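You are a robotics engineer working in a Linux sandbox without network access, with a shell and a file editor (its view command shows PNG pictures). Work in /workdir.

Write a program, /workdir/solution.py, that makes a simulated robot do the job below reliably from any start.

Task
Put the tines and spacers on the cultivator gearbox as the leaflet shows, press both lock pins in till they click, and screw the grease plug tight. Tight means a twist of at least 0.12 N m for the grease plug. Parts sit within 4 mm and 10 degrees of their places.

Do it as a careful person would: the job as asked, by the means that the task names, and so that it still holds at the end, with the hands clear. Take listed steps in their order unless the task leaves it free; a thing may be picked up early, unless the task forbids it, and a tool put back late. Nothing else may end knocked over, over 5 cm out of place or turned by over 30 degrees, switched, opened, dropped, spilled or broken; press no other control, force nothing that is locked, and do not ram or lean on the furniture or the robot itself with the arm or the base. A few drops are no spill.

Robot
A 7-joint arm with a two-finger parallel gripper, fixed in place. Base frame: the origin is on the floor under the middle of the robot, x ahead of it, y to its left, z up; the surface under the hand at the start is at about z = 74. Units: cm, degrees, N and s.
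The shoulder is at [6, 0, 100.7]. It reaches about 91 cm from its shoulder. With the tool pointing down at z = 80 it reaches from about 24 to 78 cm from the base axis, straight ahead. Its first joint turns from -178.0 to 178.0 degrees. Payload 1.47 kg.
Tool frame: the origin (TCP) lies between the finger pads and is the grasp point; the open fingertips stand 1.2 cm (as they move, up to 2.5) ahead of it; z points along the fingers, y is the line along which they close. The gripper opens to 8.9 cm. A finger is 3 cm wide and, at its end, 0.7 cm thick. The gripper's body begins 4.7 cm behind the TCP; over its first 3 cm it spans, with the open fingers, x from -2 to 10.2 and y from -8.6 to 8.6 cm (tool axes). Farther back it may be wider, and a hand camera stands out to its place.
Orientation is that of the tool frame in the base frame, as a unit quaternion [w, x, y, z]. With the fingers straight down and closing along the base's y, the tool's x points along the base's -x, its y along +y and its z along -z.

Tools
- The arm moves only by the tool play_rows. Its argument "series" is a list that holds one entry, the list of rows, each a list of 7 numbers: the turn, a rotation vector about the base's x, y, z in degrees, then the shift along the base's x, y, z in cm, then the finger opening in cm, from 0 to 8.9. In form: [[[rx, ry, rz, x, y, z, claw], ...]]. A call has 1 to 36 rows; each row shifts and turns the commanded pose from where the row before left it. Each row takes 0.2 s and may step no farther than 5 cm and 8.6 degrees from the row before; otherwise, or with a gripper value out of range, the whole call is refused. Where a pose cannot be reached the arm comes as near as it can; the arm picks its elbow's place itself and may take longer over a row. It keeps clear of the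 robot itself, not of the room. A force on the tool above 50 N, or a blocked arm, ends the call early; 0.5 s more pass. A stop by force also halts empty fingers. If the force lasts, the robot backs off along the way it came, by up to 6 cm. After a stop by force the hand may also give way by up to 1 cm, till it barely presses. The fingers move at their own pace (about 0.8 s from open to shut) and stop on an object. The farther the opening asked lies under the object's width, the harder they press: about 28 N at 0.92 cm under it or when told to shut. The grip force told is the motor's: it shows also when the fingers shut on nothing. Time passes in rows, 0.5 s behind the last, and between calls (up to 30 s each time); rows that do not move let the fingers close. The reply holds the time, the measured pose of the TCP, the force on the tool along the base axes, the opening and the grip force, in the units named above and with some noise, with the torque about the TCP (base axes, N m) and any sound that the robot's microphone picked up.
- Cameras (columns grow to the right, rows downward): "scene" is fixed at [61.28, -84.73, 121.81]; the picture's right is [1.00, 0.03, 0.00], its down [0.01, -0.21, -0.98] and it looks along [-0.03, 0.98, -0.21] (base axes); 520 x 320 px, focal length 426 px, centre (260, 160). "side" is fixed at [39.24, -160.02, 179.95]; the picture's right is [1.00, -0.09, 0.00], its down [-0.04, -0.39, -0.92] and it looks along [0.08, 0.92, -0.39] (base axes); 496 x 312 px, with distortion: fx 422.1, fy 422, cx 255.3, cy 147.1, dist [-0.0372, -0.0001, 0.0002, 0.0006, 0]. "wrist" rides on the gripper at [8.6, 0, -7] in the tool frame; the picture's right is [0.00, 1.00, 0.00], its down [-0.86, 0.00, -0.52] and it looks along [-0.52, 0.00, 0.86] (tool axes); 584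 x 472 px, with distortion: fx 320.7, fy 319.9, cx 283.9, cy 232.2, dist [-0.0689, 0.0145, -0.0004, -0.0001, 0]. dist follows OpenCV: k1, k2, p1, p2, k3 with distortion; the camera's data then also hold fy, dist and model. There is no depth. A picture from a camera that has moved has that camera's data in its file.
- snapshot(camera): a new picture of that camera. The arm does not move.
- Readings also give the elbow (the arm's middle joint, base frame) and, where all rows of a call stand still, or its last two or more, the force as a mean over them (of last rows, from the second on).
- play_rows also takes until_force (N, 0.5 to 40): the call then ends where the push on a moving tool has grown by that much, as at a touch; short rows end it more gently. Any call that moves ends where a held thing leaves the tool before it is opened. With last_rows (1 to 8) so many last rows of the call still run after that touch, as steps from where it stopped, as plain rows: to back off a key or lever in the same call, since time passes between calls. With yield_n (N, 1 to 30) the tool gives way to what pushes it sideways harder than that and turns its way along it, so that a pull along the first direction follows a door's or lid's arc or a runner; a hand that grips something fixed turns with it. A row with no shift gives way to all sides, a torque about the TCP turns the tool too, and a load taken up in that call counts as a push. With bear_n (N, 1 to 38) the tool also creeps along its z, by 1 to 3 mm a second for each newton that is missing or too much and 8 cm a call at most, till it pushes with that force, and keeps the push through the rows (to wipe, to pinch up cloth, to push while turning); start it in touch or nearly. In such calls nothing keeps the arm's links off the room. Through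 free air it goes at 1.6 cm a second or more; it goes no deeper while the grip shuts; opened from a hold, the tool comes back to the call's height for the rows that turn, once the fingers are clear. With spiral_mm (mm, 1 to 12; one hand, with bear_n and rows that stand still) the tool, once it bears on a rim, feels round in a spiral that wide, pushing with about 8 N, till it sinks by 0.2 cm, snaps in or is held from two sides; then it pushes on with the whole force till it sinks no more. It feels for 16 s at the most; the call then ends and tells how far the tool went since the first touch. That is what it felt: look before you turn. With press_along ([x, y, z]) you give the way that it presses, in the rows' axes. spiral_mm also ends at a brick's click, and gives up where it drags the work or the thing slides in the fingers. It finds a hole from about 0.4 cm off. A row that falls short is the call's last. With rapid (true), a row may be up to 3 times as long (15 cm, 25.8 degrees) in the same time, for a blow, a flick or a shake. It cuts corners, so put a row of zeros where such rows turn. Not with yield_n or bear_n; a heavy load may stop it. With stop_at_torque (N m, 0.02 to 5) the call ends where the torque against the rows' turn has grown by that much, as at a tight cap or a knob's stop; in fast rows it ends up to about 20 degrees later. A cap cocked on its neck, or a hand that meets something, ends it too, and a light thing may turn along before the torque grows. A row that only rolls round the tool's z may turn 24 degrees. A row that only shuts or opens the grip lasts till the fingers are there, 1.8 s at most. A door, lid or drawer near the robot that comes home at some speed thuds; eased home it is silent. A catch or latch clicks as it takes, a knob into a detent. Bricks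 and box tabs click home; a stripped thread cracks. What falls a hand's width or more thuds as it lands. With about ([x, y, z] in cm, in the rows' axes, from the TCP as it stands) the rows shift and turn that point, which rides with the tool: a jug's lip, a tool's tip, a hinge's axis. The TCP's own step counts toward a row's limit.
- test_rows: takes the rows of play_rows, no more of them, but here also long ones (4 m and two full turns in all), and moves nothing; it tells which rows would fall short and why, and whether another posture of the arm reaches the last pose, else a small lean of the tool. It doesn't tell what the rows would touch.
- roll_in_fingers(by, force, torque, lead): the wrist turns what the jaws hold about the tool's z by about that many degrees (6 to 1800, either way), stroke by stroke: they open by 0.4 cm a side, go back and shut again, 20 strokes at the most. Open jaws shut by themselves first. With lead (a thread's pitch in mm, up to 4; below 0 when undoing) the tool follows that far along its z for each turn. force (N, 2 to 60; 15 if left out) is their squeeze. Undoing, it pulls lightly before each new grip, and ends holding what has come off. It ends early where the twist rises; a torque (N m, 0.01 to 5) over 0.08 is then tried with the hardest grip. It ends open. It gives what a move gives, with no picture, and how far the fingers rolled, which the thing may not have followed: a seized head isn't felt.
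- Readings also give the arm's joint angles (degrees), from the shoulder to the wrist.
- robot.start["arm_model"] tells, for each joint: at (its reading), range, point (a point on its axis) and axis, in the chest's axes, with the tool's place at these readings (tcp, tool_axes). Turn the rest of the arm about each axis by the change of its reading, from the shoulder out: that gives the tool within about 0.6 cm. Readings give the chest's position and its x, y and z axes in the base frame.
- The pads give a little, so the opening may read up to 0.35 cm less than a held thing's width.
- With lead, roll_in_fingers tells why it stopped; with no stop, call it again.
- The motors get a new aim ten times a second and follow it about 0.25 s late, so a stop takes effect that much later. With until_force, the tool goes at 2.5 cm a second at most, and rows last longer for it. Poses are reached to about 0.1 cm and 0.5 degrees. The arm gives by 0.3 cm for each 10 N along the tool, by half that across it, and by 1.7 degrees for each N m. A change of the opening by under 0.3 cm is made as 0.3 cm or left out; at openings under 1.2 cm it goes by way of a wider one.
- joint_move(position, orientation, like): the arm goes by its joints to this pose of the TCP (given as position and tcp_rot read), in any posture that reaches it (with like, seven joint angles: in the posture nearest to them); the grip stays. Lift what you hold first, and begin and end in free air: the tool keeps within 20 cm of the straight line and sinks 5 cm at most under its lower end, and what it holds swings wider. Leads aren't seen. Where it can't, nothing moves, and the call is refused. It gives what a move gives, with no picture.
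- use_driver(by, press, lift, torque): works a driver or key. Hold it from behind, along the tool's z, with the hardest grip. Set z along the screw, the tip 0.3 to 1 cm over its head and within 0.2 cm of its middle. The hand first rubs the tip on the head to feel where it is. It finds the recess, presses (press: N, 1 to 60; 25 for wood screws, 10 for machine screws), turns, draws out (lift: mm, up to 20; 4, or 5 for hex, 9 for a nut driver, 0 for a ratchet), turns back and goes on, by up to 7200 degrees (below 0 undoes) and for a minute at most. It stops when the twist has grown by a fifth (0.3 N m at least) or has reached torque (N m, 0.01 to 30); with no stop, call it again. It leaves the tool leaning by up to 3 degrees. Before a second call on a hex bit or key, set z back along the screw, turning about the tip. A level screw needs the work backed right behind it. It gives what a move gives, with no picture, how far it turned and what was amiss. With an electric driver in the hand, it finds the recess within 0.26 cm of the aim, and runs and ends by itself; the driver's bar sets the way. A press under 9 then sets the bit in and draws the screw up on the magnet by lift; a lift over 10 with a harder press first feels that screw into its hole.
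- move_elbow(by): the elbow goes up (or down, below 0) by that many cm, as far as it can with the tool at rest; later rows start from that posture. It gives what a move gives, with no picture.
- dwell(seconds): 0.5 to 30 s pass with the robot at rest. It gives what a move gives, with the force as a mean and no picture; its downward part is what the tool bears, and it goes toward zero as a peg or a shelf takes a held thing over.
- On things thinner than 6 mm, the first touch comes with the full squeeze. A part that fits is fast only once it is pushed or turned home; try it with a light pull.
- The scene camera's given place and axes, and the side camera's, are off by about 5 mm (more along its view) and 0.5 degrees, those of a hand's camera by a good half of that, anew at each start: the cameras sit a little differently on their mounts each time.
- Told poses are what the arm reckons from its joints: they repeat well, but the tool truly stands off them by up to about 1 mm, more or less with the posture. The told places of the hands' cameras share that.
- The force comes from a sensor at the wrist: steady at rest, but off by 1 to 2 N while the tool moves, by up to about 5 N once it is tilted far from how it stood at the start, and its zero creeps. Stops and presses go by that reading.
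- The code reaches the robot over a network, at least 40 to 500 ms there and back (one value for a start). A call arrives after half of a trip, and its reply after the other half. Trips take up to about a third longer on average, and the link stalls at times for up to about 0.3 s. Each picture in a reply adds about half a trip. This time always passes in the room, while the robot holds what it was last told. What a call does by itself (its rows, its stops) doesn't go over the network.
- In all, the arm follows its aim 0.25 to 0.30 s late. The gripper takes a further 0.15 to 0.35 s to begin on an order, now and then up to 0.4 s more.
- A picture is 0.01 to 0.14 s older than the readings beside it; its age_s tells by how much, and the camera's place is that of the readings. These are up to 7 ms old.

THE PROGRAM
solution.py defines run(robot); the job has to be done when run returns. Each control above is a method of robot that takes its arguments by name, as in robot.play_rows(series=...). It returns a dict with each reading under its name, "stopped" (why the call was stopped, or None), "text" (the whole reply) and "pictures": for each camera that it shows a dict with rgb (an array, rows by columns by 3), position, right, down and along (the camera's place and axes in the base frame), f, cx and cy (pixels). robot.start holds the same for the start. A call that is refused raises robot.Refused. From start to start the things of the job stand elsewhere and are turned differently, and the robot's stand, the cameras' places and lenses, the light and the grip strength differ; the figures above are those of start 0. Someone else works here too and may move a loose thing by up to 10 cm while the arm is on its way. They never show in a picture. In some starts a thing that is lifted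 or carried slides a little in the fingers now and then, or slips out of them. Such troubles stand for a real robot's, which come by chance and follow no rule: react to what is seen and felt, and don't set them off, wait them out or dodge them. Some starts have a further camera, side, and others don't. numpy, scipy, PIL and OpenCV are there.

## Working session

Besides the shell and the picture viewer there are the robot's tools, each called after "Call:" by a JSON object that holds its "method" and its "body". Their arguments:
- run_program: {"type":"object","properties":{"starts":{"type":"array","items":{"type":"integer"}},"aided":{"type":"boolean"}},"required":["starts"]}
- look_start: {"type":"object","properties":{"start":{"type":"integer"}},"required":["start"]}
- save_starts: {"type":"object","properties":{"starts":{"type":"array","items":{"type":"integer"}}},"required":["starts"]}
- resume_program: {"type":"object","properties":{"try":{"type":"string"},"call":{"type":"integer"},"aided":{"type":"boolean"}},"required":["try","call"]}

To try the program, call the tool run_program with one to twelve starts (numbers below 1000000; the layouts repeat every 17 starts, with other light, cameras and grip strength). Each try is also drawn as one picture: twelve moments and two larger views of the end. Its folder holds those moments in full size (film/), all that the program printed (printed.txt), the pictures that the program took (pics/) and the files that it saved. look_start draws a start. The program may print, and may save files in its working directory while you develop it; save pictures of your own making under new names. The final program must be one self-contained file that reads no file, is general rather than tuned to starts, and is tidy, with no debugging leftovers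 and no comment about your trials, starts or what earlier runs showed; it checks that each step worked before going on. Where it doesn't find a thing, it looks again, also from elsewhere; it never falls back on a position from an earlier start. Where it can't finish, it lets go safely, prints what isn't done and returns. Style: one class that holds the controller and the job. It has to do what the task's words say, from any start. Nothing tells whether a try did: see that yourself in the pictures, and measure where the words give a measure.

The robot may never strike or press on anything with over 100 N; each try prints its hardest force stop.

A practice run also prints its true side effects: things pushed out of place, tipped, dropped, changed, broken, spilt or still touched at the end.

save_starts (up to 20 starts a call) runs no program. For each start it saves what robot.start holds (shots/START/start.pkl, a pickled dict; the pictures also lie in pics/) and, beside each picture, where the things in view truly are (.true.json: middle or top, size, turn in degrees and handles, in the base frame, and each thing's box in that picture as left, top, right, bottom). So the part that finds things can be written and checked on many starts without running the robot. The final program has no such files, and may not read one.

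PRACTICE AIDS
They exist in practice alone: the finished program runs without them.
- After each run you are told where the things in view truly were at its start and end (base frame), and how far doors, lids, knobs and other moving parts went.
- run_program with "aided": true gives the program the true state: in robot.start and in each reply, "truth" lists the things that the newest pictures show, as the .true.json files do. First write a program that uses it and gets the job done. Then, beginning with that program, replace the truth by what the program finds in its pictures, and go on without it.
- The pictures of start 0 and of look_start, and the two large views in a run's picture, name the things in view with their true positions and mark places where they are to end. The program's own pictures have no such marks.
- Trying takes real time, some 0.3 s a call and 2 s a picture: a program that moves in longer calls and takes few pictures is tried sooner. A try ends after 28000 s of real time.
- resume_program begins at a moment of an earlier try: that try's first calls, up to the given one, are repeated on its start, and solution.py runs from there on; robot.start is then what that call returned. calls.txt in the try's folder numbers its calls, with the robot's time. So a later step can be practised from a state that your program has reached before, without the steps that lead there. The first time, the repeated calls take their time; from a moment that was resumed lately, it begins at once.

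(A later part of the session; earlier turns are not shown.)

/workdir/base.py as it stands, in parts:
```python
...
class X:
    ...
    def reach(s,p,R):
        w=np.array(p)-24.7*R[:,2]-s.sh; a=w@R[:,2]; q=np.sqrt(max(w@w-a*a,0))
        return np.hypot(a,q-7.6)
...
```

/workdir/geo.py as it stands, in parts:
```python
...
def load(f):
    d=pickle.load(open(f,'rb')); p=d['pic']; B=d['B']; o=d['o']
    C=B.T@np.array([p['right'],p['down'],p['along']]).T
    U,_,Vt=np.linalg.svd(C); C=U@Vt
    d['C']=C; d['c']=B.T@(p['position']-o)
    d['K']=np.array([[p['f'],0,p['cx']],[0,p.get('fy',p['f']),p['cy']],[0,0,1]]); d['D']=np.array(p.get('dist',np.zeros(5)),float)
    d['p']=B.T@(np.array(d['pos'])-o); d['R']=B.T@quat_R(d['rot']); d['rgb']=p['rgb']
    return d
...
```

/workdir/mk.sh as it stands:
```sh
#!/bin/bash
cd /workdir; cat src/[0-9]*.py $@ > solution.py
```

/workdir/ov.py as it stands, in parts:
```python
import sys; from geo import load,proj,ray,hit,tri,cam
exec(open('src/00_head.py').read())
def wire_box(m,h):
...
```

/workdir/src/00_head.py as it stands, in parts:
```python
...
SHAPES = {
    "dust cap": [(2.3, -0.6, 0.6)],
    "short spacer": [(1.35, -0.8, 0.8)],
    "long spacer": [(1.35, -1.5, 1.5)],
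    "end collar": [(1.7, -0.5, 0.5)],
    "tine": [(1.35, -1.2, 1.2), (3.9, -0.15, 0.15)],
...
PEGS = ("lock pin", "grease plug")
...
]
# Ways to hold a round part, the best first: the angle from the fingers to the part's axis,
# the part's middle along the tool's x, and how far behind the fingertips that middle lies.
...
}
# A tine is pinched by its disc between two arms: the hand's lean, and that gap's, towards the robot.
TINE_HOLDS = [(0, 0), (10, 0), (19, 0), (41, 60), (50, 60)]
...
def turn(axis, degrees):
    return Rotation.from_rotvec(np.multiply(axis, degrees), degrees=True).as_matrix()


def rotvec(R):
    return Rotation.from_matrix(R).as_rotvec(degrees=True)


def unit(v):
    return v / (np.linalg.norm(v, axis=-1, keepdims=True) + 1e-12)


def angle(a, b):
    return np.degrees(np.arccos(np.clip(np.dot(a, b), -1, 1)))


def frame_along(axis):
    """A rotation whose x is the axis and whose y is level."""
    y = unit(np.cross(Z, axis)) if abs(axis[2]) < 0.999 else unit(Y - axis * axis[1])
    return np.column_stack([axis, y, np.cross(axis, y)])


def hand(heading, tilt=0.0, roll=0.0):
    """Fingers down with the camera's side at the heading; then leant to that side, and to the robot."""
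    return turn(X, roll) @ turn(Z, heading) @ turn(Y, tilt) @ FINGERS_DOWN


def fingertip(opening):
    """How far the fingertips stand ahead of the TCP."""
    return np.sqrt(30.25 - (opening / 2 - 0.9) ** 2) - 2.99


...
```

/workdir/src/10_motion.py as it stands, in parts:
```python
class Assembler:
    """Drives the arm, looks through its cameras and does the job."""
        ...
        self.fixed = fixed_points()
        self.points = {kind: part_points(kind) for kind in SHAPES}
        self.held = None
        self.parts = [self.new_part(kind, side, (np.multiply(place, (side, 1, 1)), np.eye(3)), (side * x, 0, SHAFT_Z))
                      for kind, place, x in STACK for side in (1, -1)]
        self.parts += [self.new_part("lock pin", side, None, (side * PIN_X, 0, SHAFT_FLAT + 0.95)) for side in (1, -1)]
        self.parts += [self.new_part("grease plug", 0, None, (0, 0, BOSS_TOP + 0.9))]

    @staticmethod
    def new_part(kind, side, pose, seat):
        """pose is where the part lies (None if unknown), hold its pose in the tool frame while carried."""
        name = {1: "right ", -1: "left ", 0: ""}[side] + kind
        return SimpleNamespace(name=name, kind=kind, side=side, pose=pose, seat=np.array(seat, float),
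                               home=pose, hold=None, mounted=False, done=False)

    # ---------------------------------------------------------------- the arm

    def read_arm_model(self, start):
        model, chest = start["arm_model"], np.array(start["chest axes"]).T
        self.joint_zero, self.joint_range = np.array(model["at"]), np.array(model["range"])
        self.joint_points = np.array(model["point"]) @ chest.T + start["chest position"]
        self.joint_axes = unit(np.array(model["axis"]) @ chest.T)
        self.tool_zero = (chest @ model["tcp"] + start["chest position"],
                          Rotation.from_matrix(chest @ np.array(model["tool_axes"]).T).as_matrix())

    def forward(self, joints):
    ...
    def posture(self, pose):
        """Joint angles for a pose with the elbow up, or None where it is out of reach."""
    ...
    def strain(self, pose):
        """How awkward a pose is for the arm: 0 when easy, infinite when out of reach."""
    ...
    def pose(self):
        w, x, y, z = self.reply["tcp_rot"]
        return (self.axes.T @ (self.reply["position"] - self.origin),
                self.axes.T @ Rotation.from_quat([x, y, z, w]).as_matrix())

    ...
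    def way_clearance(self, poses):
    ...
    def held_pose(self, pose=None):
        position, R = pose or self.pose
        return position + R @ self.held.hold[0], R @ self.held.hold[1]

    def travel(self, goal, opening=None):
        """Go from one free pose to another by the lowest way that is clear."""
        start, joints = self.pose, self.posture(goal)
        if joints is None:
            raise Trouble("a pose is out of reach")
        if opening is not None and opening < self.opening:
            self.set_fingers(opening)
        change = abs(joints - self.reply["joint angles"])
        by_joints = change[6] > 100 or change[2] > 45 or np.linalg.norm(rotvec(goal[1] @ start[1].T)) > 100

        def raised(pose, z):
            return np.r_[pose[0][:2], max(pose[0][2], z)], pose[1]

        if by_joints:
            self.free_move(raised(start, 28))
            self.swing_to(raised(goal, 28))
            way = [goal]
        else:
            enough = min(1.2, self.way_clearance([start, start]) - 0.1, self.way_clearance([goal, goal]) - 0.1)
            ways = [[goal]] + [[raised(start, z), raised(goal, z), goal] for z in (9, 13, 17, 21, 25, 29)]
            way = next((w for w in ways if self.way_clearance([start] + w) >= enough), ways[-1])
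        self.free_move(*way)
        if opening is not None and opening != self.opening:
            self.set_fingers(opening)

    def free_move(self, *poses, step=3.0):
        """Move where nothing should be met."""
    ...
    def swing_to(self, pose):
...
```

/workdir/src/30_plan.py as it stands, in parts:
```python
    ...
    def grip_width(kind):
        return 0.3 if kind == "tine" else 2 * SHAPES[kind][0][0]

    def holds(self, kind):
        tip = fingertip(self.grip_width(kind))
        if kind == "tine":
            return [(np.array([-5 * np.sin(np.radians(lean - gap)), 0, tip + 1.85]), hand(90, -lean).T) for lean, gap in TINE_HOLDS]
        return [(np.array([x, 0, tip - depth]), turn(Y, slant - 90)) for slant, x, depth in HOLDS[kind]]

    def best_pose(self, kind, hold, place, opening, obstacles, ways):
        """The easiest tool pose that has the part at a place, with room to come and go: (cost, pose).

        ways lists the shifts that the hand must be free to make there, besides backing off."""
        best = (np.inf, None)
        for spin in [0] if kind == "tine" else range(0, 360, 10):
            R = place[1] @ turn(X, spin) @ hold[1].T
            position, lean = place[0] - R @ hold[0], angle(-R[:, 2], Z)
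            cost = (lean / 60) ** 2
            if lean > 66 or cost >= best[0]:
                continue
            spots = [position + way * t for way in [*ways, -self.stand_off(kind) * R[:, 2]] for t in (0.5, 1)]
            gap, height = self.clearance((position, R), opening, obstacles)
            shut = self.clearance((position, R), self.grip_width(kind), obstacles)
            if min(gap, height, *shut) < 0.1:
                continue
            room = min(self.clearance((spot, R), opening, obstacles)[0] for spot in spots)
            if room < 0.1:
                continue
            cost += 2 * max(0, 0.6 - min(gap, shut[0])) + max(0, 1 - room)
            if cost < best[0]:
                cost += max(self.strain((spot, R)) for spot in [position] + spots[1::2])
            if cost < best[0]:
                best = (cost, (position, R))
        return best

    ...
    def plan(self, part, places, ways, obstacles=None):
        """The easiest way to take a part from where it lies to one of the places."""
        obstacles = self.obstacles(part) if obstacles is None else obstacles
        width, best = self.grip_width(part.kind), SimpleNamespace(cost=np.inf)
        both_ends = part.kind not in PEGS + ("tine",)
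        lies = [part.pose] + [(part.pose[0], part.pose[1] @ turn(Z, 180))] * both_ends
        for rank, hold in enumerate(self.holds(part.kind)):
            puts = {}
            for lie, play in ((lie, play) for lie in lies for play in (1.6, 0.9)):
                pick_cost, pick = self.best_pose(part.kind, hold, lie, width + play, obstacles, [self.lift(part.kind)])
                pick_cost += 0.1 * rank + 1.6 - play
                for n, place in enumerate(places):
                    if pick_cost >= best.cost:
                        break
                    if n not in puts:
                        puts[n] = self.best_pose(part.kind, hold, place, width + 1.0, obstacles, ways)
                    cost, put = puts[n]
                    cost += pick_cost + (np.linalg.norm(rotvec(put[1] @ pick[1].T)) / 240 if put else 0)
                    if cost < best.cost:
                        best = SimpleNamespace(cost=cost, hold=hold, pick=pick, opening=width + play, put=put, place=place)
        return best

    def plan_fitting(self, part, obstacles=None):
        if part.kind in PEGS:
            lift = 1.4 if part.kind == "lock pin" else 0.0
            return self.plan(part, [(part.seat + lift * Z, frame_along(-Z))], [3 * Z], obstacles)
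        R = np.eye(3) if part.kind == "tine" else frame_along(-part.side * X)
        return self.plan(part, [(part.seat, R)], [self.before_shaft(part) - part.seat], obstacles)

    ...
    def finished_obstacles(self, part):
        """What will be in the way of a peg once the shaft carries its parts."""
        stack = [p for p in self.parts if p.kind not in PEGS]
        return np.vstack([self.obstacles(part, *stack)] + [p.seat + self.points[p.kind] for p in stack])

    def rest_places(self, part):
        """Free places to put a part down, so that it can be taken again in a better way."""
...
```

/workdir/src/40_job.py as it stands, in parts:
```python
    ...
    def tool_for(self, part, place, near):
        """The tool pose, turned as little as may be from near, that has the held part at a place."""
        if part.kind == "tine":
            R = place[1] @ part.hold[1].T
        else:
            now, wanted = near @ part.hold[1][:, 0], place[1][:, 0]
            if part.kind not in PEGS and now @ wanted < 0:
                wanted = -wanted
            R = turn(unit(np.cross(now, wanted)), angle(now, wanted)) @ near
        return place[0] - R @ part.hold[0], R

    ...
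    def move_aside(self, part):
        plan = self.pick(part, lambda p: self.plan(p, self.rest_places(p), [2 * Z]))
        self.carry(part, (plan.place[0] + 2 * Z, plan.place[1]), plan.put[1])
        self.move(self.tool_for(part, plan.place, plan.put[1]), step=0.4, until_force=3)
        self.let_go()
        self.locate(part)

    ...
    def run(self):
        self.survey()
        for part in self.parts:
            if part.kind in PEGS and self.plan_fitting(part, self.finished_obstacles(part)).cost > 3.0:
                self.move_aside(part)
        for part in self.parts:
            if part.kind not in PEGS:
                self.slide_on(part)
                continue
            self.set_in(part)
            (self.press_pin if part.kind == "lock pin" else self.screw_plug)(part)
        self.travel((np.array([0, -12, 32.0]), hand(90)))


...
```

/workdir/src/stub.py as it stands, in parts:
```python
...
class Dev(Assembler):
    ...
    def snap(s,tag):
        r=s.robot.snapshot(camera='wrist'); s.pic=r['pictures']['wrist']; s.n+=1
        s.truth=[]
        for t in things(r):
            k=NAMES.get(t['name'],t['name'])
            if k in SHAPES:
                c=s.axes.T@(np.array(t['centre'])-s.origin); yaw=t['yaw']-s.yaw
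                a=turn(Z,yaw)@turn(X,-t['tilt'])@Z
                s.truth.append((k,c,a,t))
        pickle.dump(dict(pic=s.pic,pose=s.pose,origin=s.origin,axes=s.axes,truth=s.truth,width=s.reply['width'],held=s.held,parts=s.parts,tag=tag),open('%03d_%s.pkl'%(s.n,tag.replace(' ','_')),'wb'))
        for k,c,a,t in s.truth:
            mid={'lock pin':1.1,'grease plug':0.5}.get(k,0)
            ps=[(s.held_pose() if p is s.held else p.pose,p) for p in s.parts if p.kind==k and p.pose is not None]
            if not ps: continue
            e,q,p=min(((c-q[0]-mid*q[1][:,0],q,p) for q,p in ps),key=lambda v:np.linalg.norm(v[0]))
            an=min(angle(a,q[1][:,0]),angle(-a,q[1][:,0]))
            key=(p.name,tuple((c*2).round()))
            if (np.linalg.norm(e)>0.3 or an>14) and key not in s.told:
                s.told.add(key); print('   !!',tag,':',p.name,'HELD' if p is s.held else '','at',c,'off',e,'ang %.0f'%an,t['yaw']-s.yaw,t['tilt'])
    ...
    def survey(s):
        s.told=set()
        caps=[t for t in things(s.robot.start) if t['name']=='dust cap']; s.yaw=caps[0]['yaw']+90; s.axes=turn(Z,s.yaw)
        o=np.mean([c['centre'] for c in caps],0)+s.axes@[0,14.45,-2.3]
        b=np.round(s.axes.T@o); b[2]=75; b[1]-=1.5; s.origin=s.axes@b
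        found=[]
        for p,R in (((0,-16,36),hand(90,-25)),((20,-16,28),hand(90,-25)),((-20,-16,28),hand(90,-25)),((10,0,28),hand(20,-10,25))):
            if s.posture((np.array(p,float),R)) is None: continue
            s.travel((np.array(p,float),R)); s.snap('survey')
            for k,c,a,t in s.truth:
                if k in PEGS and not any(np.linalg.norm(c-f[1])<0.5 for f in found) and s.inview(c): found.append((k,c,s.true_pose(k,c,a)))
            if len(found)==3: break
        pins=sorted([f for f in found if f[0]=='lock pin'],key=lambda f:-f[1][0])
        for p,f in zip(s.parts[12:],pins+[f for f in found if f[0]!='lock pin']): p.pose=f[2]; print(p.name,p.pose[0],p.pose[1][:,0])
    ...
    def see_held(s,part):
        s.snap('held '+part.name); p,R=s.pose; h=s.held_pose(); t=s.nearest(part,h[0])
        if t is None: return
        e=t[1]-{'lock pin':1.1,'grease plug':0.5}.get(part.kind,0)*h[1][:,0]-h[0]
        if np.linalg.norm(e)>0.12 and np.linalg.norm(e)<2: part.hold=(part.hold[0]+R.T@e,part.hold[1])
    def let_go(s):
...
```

```bash
cd /workdir; python - <<'EOF'
import re
s=open('src/00_head.py').read()
a=s.index('# Ways to hold'); b=s.index('# A tine is pinched')
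s=s[:a]+'''# Ways to hold a round part, the best first: the angle from the fingers to the part's axis, the part's
# middle along the tool's x, how far behind the fingertips that middle lies, and the cylinder gripped.
HOLDS = {
    "dust cap": [(-90, -1.05, 0.9, 0), (-45, -1.18, 0.32, 0), (45, 1.18, 0.32, 0)],
    "short spacer": [(-90, -0.9, 0.8, 0), (-45, -1.04, 0.46, 0), (45, 1.04, 0.46, 0)],
    "long spacer": [(-90, -1.1, 0.8, 0), (-45, -0.8, 0.7, 0), (45, 0.8, 0.7, 0)],
    "end collar": [(-80, -1.1, 0.8, 0), (-45, -1.25, 0.25, 0), (45, 1.25, 0.25, 0)],
    "lock pin": [(45, -0.99, 0.155, 0), (60, -0.86, 0.17, 0), (0, 0, 0.6, 0), (90, 0, 0.47, 0), (90, 0.9, 0.47, 0),
                 (90, -0.9, 0.47, 0), (120, 1.03, 0.27, 0), (135, 1.17, 0.33, 0), (90, 1.7, 0.47, 0),
                 (90, -1.7, 0.47, 0), (90, -2.8, 0.47, 1), (90, -3.5, 0.47, 1)],
    "grease plug": [(0, 0, 0.55, 0), (0, 0.8, 0.55, 0), (20, 0.2, 0.6, 0), (45, -0.8, 0.7, 0), (45, 0.3, 0.6, 0),
                    (90, 0, 0.9, 0), (135, 0.8, 0.7, 0), (135, 1.2, 0.3, 0)],
}
for _kind in PEGS:
    HOLDS[_kind] = [(s * slant, s * x, *rest) for slant, x, *rest in HOLDS[_kind] for s in (1, -1) if s > 0 or slant or x]
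'''+s[b:]
open('src/00_head.py','w').write(s)

s=open('src/10_motion.py').read()
s=s.replace('''        return position + R @ self.held.hold[0], R @ self.held.hold[1]''','''        return position + R @ self.held.hold.at, R @ self.held.hold.R''')
a=s.index('        def raised(pose, z)'); b=s.index('        if opening is not None and opening != self.opening')
s=s[:a]+'''        if by_joints:
            self.free_move(*self.way_to(self.raised(start, 27)))
            self.swing_to(self.raised(goal, 27))
        self.free_move(*self.way_to(goal))
'''+s[b:]
s=s.replace('''    def travel(self''','''    def raised(self, pose, height):
        """The pose lifted to a height and, where the arm needs it, drawn in or out till it is in reach."""
        position = np.r_[pose[0][:2], max(pose[0][2], height)]
        inward = unit((self.axes.T @ (self.joint_points[0] - self.origin) - position) * (1, 1, 0))
        for way in (0, 3, -3, 6, -6, 9, 12, 16, 20):
            if self.strain((position + way * inward, pose[1])) < 2.5:
                return position + way * inward, pose[1]
        return position, pose[1]

    def way_to(self, goal):
        """The lowest way from here to the goal that is clear, else the clearest."""
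        start, best = self.pose, (-np.inf, None)
        enough = min(1.2, self.way_clearance([start, start]) - 0.1, self.way_clearance([goal, goal]) - 0.1)
        for height in (None, 9, 13, 17, 21, 25, 29):
            way = [goal] if height is None else [self.raised(start, height), self.raised(goal, height), goal]
            room = self.way_clearance([start] + way)
            if room > best[0]:
                best = (room, way)
            if room >= enough:
                break
        return best[1]

    def travel(self''')
s=s.replace('''"""Go from one free pose to another by the lowest way that is clear."""''','''"""Go from one free pose to another; wide turns and new postures are made high up."""''')
open('src/10_motion.py','w').write(s)

s=open('src/30_plan.py').read()
a=s.index('    @staticmethod\n    def grip_width'); b=s.index('    def best_pose')
s=s[:a]+'''    @staticmethod
    def holds(kind):
        """A hold is the part's place (at) and rotation (R) in the tool frame, and the fingers' width."""
        if kind == "tine":
            return [SimpleNamespace(at=np.array([-5 * np.sin(np.radians(lean - gap)), 0, fingertip(0.3) + 1.85]),
                                    R=hand(90, -lean).T, width=0.3) for lean, gap in TINE_HOLDS]
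        return [SimpleNamespace(at=np.array([x, 0, fingertip(width) - depth]), R=turn(Y, slant - 90), width=width)
                for slant, x, depth, piece in HOLDS[kind] for width in [2 * SHAPES[kind][piece][0]]]

'''+s[b:]
s=s.replace("hold[1].T","hold.R.T").replace("R @ hold[0]","R @ hold.at").replace("self.grip_width(kind)","hold.width")
s=s.replace("width, best = self.grip_width(part.kind), SimpleNamespace(cost=np.inf)","best = SimpleNamespace(cost=np.inf)")
s=s.replace("width + play","hold.width + play").replace("width + 1.0","hold.width + 1.0").replace("0.1 * rank","0.06 * rank")
open('src/30_plan.py','w').write(s)
s=open('src/40_job.py').read()
s=s.replace("self.grip_width(part.kind)","part.hold.width").replace("part.hold[1]","part.hold.R").replace("part.hold[0]","part.hold.at")
s=s.replace('''        for part in self.parts:
            if part.kind in PEGS and self.plan_fitting(part, self.finished_obstacles(part)).cost > 3.0:
                self.move_aside(part)
''','''        for part in self.parts * 2:
            if part.kind in PEGS and self.plan_fitting(part, self.finished_obstacles(part)).cost > 3.5:
                if self.plan(part, self.rest_places(part), [2 * Z]).cost < np.inf:
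                    self.move_aside(part)
''')
open('src/40_job.py','w').write(s)
s=open('src/stub.py').read()
s=s.replace("part.hold=(part.hold[0]+R.T@e,part.hold[1])","part.hold.at=part.hold.at+R.T@e")
s=s.replace("or an>14)","or (an>14 and k in PEGS) or abs(t['tilt']-90)>5 and k not in PEGS)")
a=s.index("        for p,R in (((0,-16,36)"); b=s.index("            if s.posture(")
s=s[:a]+"        for p,R in (((0,-12,36),hand(90,-31)),((-14,-11,25),hand(90,-31)),((-12,-8,25),hand(180,-10,20)),((14,-11,25),hand(90,-31)),((12,-8,25),hand(0,-10,20))):\n"+s[b:]
s=s.replace("            if len(found)==3: break\n","")
open('src/stub.py','w').write(s)
EOF
./mk.sh src/stub.py; cat > t_peg.py <<'EOF'
import sys; sts=list(map(int,sys.argv[1:])); sys.argv=['x']; exec(open('t_plan.py').read())
import glob
def setup(st):
    r=R(); r.start=pickle.load(open(f'shots/{st}/start.pkl','rb'))
    th=json.load(open(f'shots/{st}/pics/000_wrist.true.json'))['things']
    a=Assembler(r)
    caps=[t for t in th if t['name']=='dust cap']; yaw=caps[0]['yaw']+90; a.axes=turn(Z,yaw)
    o=np.mean([c['centre'] for c in caps],0)+a.axes@[0,14.45,-2.3]; b=np.round(a.axes.T@o); b[2]=75; b[1]-=1.5; a.origin=a.axes@b
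    L=[]
    for f in glob.glob(f'shots/{st}/pics/*.true.json'):
        for t in json.load(open(f))['things']:
            if t['name'] in PEGS:
                c=a.axes.T@(t['centre']-a.origin)
                if not any(np.linalg.norm(c-l[1])<0.3 for l in L): L.append((t['name'],c,turn(Z,t['yaw']-yaw)@turn(X,-t['tilt'])@Z))
    return a,L
def d(a,p): 
    R=p[1]; return 'lean %2.0f h %4.0f'%(angle(-R[:,2],Z),np.degrees(np.arctan2(R[1,0]+R[0,1],R[0,0]-R[1,1])))+' '+str(a.posture(p).round().astype(int)[[3,5,6]])
for st in sts:
  a,L=setup(st); print('==',st)
  for sg in (1,-1):
    pins=sorted([l for l in L if l[0]=='lock pin'],key=lambda l:-l[1][0])
    for p,l in zip(a.parts[12:14],pins): p.pose=(l[1]+1.1*sg*l[2]+0.03*Z,frame_along(-sg*l[2]))
    for l in L:
        if l[0]!='lock pin': s2=sg if abs(l[2][2])<0.7 else 1; a.parts[14].pose=(l[1]+0.5*s2*l[2],frame_along(-s2*l[2]))
    for p in a.parts[12:]:
        if p.pose is None or (sg<0 and abs(p.pose[1][2,0])>0.7): continue
        t=time.time(); pl=a.plan_fitting(p,a.finished_obstacles(p)); txt='fit'
        if pl.cost>3.5: txt='aside(%.1f)'%pl.cost; pl=a.plan(p,a.rest_places(p),[2*Z])
        print('  ',p.name[:10],p.pose[0].round(1),txt,'%.2f'%pl.cost,*((round(90+rotvec(pl.hold.R)[1]),pl.hold.at[0],d(a,pl.pick),'->',d(a,pl.put),pl.place[0][:2]) if pl.cost<99 else ()),'%.1fs'%(time.time()-t))
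EOF
time python t_peg.py 0 1 2 3 4 5 6 7 8 9 10 11 12 13 14 15 16
```

```text
== 0
   right lock [  4.6 -12.7   0.6] fit 2.36 45 -0.99 lean 45 h   60 [132  28 140] -> lean 45 h  -20 [92 61 69] [15.55  0.  ] 1.0s
   left lock  [ -7.6 -17.3   0.6] aside(inf) 1.67 -90 0.0 lean  0 h  138 [119  36 -23] -> lean  0 h -120 [ 116   38 -127] [ -6. -15.] 2.3s
   grease plu [ -1.8 -17.6   1.6] fit 1.21 0 0.0 lean  0 h  180 [125  35 -71] -> lean  0 h   10 [67 75 93] [0. 0.] 1.3s
   right lock [  5.7 -10.8   0.6] aside(inf) 1.05 90 0.0 lean  0 h -120 [ 114   39 -141] -> lean  0 h   60 [124  35  41] [  5. -15.] 1.2s
   left lock  [ -6.  -18.7   0.6] aside(3.9) 1.84 90 -0.9 lean  0 h  138 [122  35 -23] -> lean  0 h  120 [115  38  -8] [ -5. -15.] 2.9s
== 1
   right lock [-0.6 -9.7  0.6] aside(inf) inf 0.8s
   left lock  [-10.5 -15.6   0.6] aside(inf) 2.46 -90 1.7 lean  0 h  120 [122  35  -8] -> lean  0 h -120 [ 122   36 -145] [  4. -15.] 1.5s
   grease plu [ 11.  -16.9   1.6] fit 0.79 0 0.0 lean  0 h  -60 [130  34 148] -> lean  0 h   10 [71 73 88] [0. 0.] 1.1s
   right lock [  1.2 -11.    0.6] aside(inf) inf 0.7s
   left lock  [ -9.4 -17.5   0.6] aside(5.8) 1.18 90 0.0 lean  0 h  120 [123  35  -8] -> lean  0 h  120 [121  36 -14] [ -5. -15.] 2.0s
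== 2
   right lock [  9.4 -17.8   0.6] aside(inf) 1.74 90 0.0 lean  0 h   78 [143  28  12] -> lean  0 h   60 [136  30  24] [ 14. -15.] 1.4s
   left lock  [ -5.5 -15.6   0.6] fit 1.80 45 -0.99 lean 45 h   54 [139  40 143] -> lean 45 h -150 [ 78  74 -65] [-15.55   0.  ] 0.8s
   grease plu [  3.9 -17.2   1.6] fit 0.62 0 0.0 lean  0 h   20 [141  30  77] -> lean  0 h   10 [89 67 89] [0. 0.] 1.7s
   right lock [  9.9 -15.6   0.6] aside(inf) 2.83 -90 0.9 lean  0 h   78 [140  29  11] -> lean  0 h -120 [ 135   31 -145] [  5. -15.] 1.5s
   left lock  [ -4.3 -13.8   0.6] aside(inf) 1.02 90 -0.9 lean  0 h -126 [ 131   32 -126] -> lean  0 h  120 [131  32 -13] [ -4. -15.] 1.0s
== 3
   right lock [ 11.2 -17.    0.6] aside(6.2) 2.32 90 0.9 lean  0 h   48 [149  27  24] -> lean  0 h   90 [148  27   8] [ -6. -15.] 2.0s
   left lock  [ -0.1 -20.3  -0.3] aside(4.3) 3.41 -90 2.8 lean  0 h  138 [161  22 -53] -> lean  0 h -120 [ 142   29 -145] [ -6. -15.] 2.0s
   grease plu [  6.2 -16.    1.6] fit 1.30 0 0.0 lean  0 h -140 [ 148   29 -141] -> lean  0 h   10 [105  62  79] [0. 0.] 1.6s
   right lock [ 12.6 -15.3   0.6] aside(inf) 3.42 -90 2.8 lean  0 h   48 [148  27  24] -> lean  0 h -120 [ 142   29 -145] [ -6. -15.] 1.9s
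   left lock  [  1.5 -21.8  -0.3] aside(inf) 2.16 240 -1.03 lean 30 h  -42 [140  54 157] -> lean 30 h -120 [ 120   62 -153] [-14. -15.] 1.7s
== 4
   right lock [  9.1 -10.6   0.6] aside(inf) inf 0.7s
   left lock  [-8.  -8.7  0.6] aside(inf) inf 0.9s
   grease plu [  3.8 -17.5   1.6] fit 0.59 0 0.0 lean  0 h   10 [141  30  74] -> lean  0 h   10 [91 66 79] [0. 0.] 1.2s
   right lock [10.9 -9.4  0.6] aside(inf) inf 0.7s
   left lock  [ -7.4 -10.8   0.6] aside(inf) inf 0.8s
== 5
   right lock [ 1.5 -9.4  0.6] aside(inf) 3.62 90 -2.8 lean  0 h  -34 [114  39 114] -> lean  0 h   90 [110  40 -21] [ 14. -15.] 1.0s
   left lock  [ -2.8 -21.4  -0.3] fit 2.01 45 -0.99 lean 45 h  -17 [119  65 148] -> lean 45 h -150 [ 92  59 -70] [-15.55   0.  ] 0.7s
   grease plu [  5.2 -14.4   1.6] fit 0.83 0 0.0 lean  0 h  -70 [121  37 147] -> lean  0 h   10 [73 72 75] [0. 0.] 1.3s
   right lock [  3.3 -10.6   0.6] aside(inf) 2.44 -90 0.0 lean  0 h  -34 [113  39 114] -> lean  0 h  -60 [126  34 149] [ -5. -15.] 1.4s
   left lock  [ -0.7 -22.   -0.3] fit 1.54 45 -0.99 lean 45 h  163 [ 133   52 -146] -> lean 45 h -150 [ 92  59 -70] [-15.55   0.  ] 0.7s
== 6
   right lock [ 11.9 -12.5   0.6] aside(inf) 2.51 -90 2.8 lean  0 h -101 [117  37 170] -> lean  0 h  -60 [129  33 137] [  6. -15.] 0.8s
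   left lock  [ -5.8 -15.8   0.6] fit 2.22 45 -0.99 lean 45 h   36 [144  40 145] -> lean 45 h  180 [ 71  87 -56] [-15.55   0.  ] 0.7s
   grease plu [  2.7 -17.5   1.6] fit 0.94 0 0.8 lean  0 h  -70 [139  31 149] -> lean  0 h   10 [91 66 75] [0. 0.] 1.2s
   right lock [ 12.3 -10.4   0.6] aside(inf) 2.66 90 0.0 lean  0 h -101 [119  37 170] -> lean  0 h   60 [133  31  15] [  6. -15.] 1.0s
   left lock  [ -4.  -14.5   0.6] aside(inf) 0.86 90 0.0 lean  0 h -144 [ 136   31 -128] -> lean  0 h  120 [137  30 -31] [ -5. -15.] 1.0s
== 7
   right lock [ 0.2 13.5  0.6] aside(inf) inf 0.8s
   left lock  [ -8.5 -17.    0.6] aside(4.6) 1.91 -90 0.9 lean  0 h  164 [124  35 -54] -> lean  0 h -120 [ 119   37 -133] [ -6. -15.] 1.7s
   grease plu [  3.2 -13.1   1.6] fit 1.27 0 0.8 lean  0 h -160 [ 120   37 -104] -> lean  0 h   10 [71 73 89] [0. 0.] 1.1s
   right lock [ 0.9 11.4  0.6] aside(inf) inf 0.8s
   left lock  [ -6.4 -17.6   0.6] fit 2.15 45 -0.99 lean 45 h  164 [ 134   38 -140] -> lean 45 h -140 [ 77  64 -74] [-15.55   0.  ] 1.0s
== 8
   right lock [  8.3 -11.    0.6] aside(inf) inf 0.7s
   left lock  [ -9.7 -18.2  -0.2] aside(inf) 3.75 -90 3.5 lean 11 h   36 [138  31  72] -> lean  0 h  -90 [ 131   32 -155] [ -5. -15.] 0.9s
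   grease plu [ -0.1 -16.4   1.6] fit 0.96 0 0.0 lean  0 h   90 [144  29  21] -> lean  0 h   10 [100  64  95] [0. 0.] 1.3s
   right lock [ 9.7 -9.3  0.6] aside(inf) 5.18 240 -1.03 lean 30 h   52 [143  20 118] -> lean 30 h -120 [ 121   63 -157] [  5. -15.] 1.1s
   left lock  [-11.5 -19.5   0.2] fit 2.02 -45 0.99 lean 38 h -154 [140  41  -9] -> lean 45 h   40 [ 90  68 116] [-15.55   0.  ] 0.8s
== 9
   right lock [  4.5 -16.6   0.6] fit 3.23 60 -0.86 lean 30 h  -18 [146  50 149] -> lean 60 h  -50 [136  58  44] [15.55  0.  ] 0.6s
   grease plu [ 12.7 -10.2   1.6] aside(inf) 1.16 -20 -0.2 lean 20 h -170 [ 136   45 -139] -> lean 20 h  180 [ 146   42 -138] [ 14. -15.] 3.6s
   right lock [  6.6 -17.3   0.6] fit 3.32 45 -0.99 lean 45 h  162 [ 153   53 -154] -> lean 45 h   10 [88 91 42] [15.55  0.  ] 0.7s
== 10
   right lock [  5.6 -14.7   0.6] aside(inf) 2.59 90 0.9 lean  0 h  -40 [155  25 137] -> lean  0 h   90 [153  26  24] [ -5. -15.] 1.4s
   grease plu [  1.4 -10.3   1.6] fit 1.36 0 0.0 lean  0 h -110 [ 146   29 -148] -> lean  0 h   10 [115  60  91] [0. 0.] 0.8s
   right lock [  7.3 -16.1   0.6] aside(inf) 3.01 -90 2.8 lean  0 h  -40 [155  25 137] -> lean  0 h  -90 [ 146   27 -158] [ -5. -15.] 2.7s
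== 11
   right lock [  1.3 -14.3   0.6] aside(inf) 3.14 -90 3.5 lean  0 h -136 [ 150   26 -126] -> lean  0 h -120 [ 151   26 -145] [  4. -15.] 0.9s
   left lock  [ -4.6 -10.3   0.7] aside(inf) 3.01 -90 -0.9 lean  0 h  -61 [145  28 171] -> lean  0 h  -90 [ 152   26 -155] [ -6. -15.] 1.4s
   grease plu [  9.9 -17.6   1.6] fit 2.10 20 0.2 lean 20 h    0 [157  36  49] -> lean 20 h   20 [110  68  64] [0. 0.] 2.7s
   right lock [  2.9 -12.8   0.6] aside(inf) 3.58 90 1.7 lean  0 h -136 [ 150   26 -126] -> lean  0 h  120 [155  25  -7] [ -5. -15.] 1.0s
   left lock  [-5.6 -8.3  0.7] aside(inf) 4.49 90 -2.8 lean  0 h  -61 [144  28 171] -> lean  0 h  120 [147  27  -8] [ -4. -15.] 0.9s
== 12
   right lock [11.4 -9.7  0.6] aside(inf) 2.48 -90 3.5 lean  0 h  140 [109  40 -71] -> lean  0 h -120 [ 119   37 -152] [ -6. -15.] 1.1s
   left lock  [ -7.4 -10.2   0.6] aside(inf) 0.96 -90 0.0 lean  0 h -128 [ 114   39 -140] -> lean  0 h -120 [ 126   34 -150] [ -6. -15.] 1.3s
   grease plu [  3.2 -11.6   1.2] aside(inf) inf 0.4s
   right lock [ 13.  -11.1   0.6] aside(3.7) 2.58 90 1.7 lean  0 h  140 [110  40 -71] -> lean  0 h  120 [129  33 -32] [ -5. -15.] 1.7s
   left lock  [-6.  -8.4  0.6] aside(inf) 2.56 90 -1.7 lean  0 h -128 [ 113   39 -141] -> lean  0 h  120 [122  35 -31] [ -4. -15.] 0.9s
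   grease plu [  4.1 -11.3   1.2] aside(inf) inf 0.4s
== 13
   right lock [  3.7 -15.8   0.6] aside(inf) 1.54 -90 2.8 lean  0 h -175 [126  34 -86] -> lean  0 h -120 [ 112   39 -130] [ -6. -15.] 1.3s
   left lock  [-13.3 -19.5  -0.2] aside(inf) inf 0.6s
   grease plu [  1.3 -16.4   1.6] fit 2.69 0 -0.8 lean  0 h -130 [ 126   35 -124] -> lean  0 h   10 [68 75 92] [0. 0.] 1.1s
   right lock [  5.9 -15.6   0.6] fit 2.82 45 -0.99 lean 45 h -175 [ 117   57 -138] -> lean 45 h  -20 [92 61 69] [15.55  0.  ] 0.7s
   left lock  [-15.1 -18.2   0.2] fit 3.30 -60 0.86 lean 27 h  138 [96 63  6] -> lean 60 h   50 [ 80  62 115] [-15.55   0.  ] 0.4s
== 14
   right lock [  3.3 -11.8   0.6] aside(4.7) 1.15 -90 0.9 lean  0 h -130 [ 116   38 -145] -> lean  0 h -120 [ 124   35 -146] [ -5. -15.] 1.6s
   left lock  [-33.  -17.8   0.6] fit 2.86 45 -0.99 lean 46 h   -9 [ 64  91 155] -> lean 45 h -150 [ 85  64 -70] [-15.55   0.  ] 0.8s
   grease plu [ 13.5 -17.5   1.6] fit 0.79 0 -0.8 lean  0 h   50 [125  36  22] -> lean  0 h   10 [74 72 79] [0. 0.] 0.7s
   right lock [  4.7 -10.2   0.6] aside(inf) 1.34 90 -0.9 lean  0 h -130 [ 115   38 -145] -> lean  0 h  120 [124  35 -26] [ -4. -15.] 1.0s
   left lock  [-30.8 -18.    0.6] fit 1.58 45 -0.99 lean 45 h  175 [ 124   33 -132] -> lean 45 h -150 [ 85  64 -70] [-15.55   0.  ] 1.0s
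== 15
   right lock [ -4.5 -17.1   0.6] fit 3.27 45 -0.99 lean 45 h  -17 [115  65 144] -> lean 45 h  -30 [66 76 69] [15.55  0.  ] 0.9s
   left lock  [ -6.1 -15.9   0.6] aside(inf) 2.94 90 -1.7 lean  0 h   77 [127  33   8] -> lean  0 h   60 [121  36  13] [  4. -15.] 0.9s
   grease plu [ 12.8 -16.5   1.6] fit 0.62 0 0.0 lean  0 h  -20 [120  37  83] -> lean  0 h   10 [78 71 71] [0. 0.] 0.8s
   right lock [ -2.3 -17.7   0.6] fit 2.23 45 -0.99 lean 45 h  163 [ 126   55 -142] -> lean 45 h  -30 [66 76 69] [15.55  0.  ] 1.1s
   left lock  [ -5.7 -13.7   0.6] aside(inf) 2.25 -90 0.9 lean  0 h   77 [128  33   8] -> lean  0 h  -60 [122  35 132] [  6. -15.] 1.1s
== 16
   right lock [  5.3 -13.1   0.6] aside(inf) 1.01 90 0.0 lean  0 h  -44 [132  32 139] -> lean  0 h   60 [136  30  37] [  4. -15.] 0.9s
   left lock  [-24.  -20.2  -0.4] aside(inf) 1.82 -90 3.5 lean  0 h  170 [127  32 -41] -> lean  0 h -120 [ 126   34 -134] [ -6. -15.] 1.5s
   grease plu [ 15.  -16.8   1.6] fit 0.69 0 0.0 lean  0 h   40 [140  31  42] -> lean  0 h   10 [89 67 89] [0. 0.] 1.7s
   right lock [  6.9 -14.6   0.6] aside(inf) 1.52 -90 2.8 lean  0 h  -44 [131  32 139] -> lean  0 h -120 [ 131   32 -145] [  4. -15.] 1.2s
   left lock  [-21.8 -20.6  -0.4] fit 2.48 45 -0.99 lean 45 h  170 [ 136   30 -146] -> lean 45 h -150 [ 78  74 -65] [-15.55   0.  ] 0.8s
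real	1m37.917s
user	1m37.637s
sys	0m0.272s
```

```bash
cd /workdir; cat > src/surv.py <<'EOF'
def run(robot):
    d=Dev(robot); d.survey()
    pickle.dump(robot.start,open('start.pkl','wb'))
    for p in d.parts[12:]:
        if p.pose is None: continue
        for R in (hand(90,-31),):
            c=p.pose[0]; pos=np.array([c[0],c[1]-3.8,14.0 if c[1]<-8 else 24.0])
            pos[1]=min(pos[1],-13) if c[1]<-8 else pos[1]-8
            if c[1]>-8: pos[0]=9
            if d.strain((pos,R))<9: d.travel((pos,R)); d.snap('near')
EOF
./mk.sh src/stub.py src/surv.py
```

```text
(no output)
```

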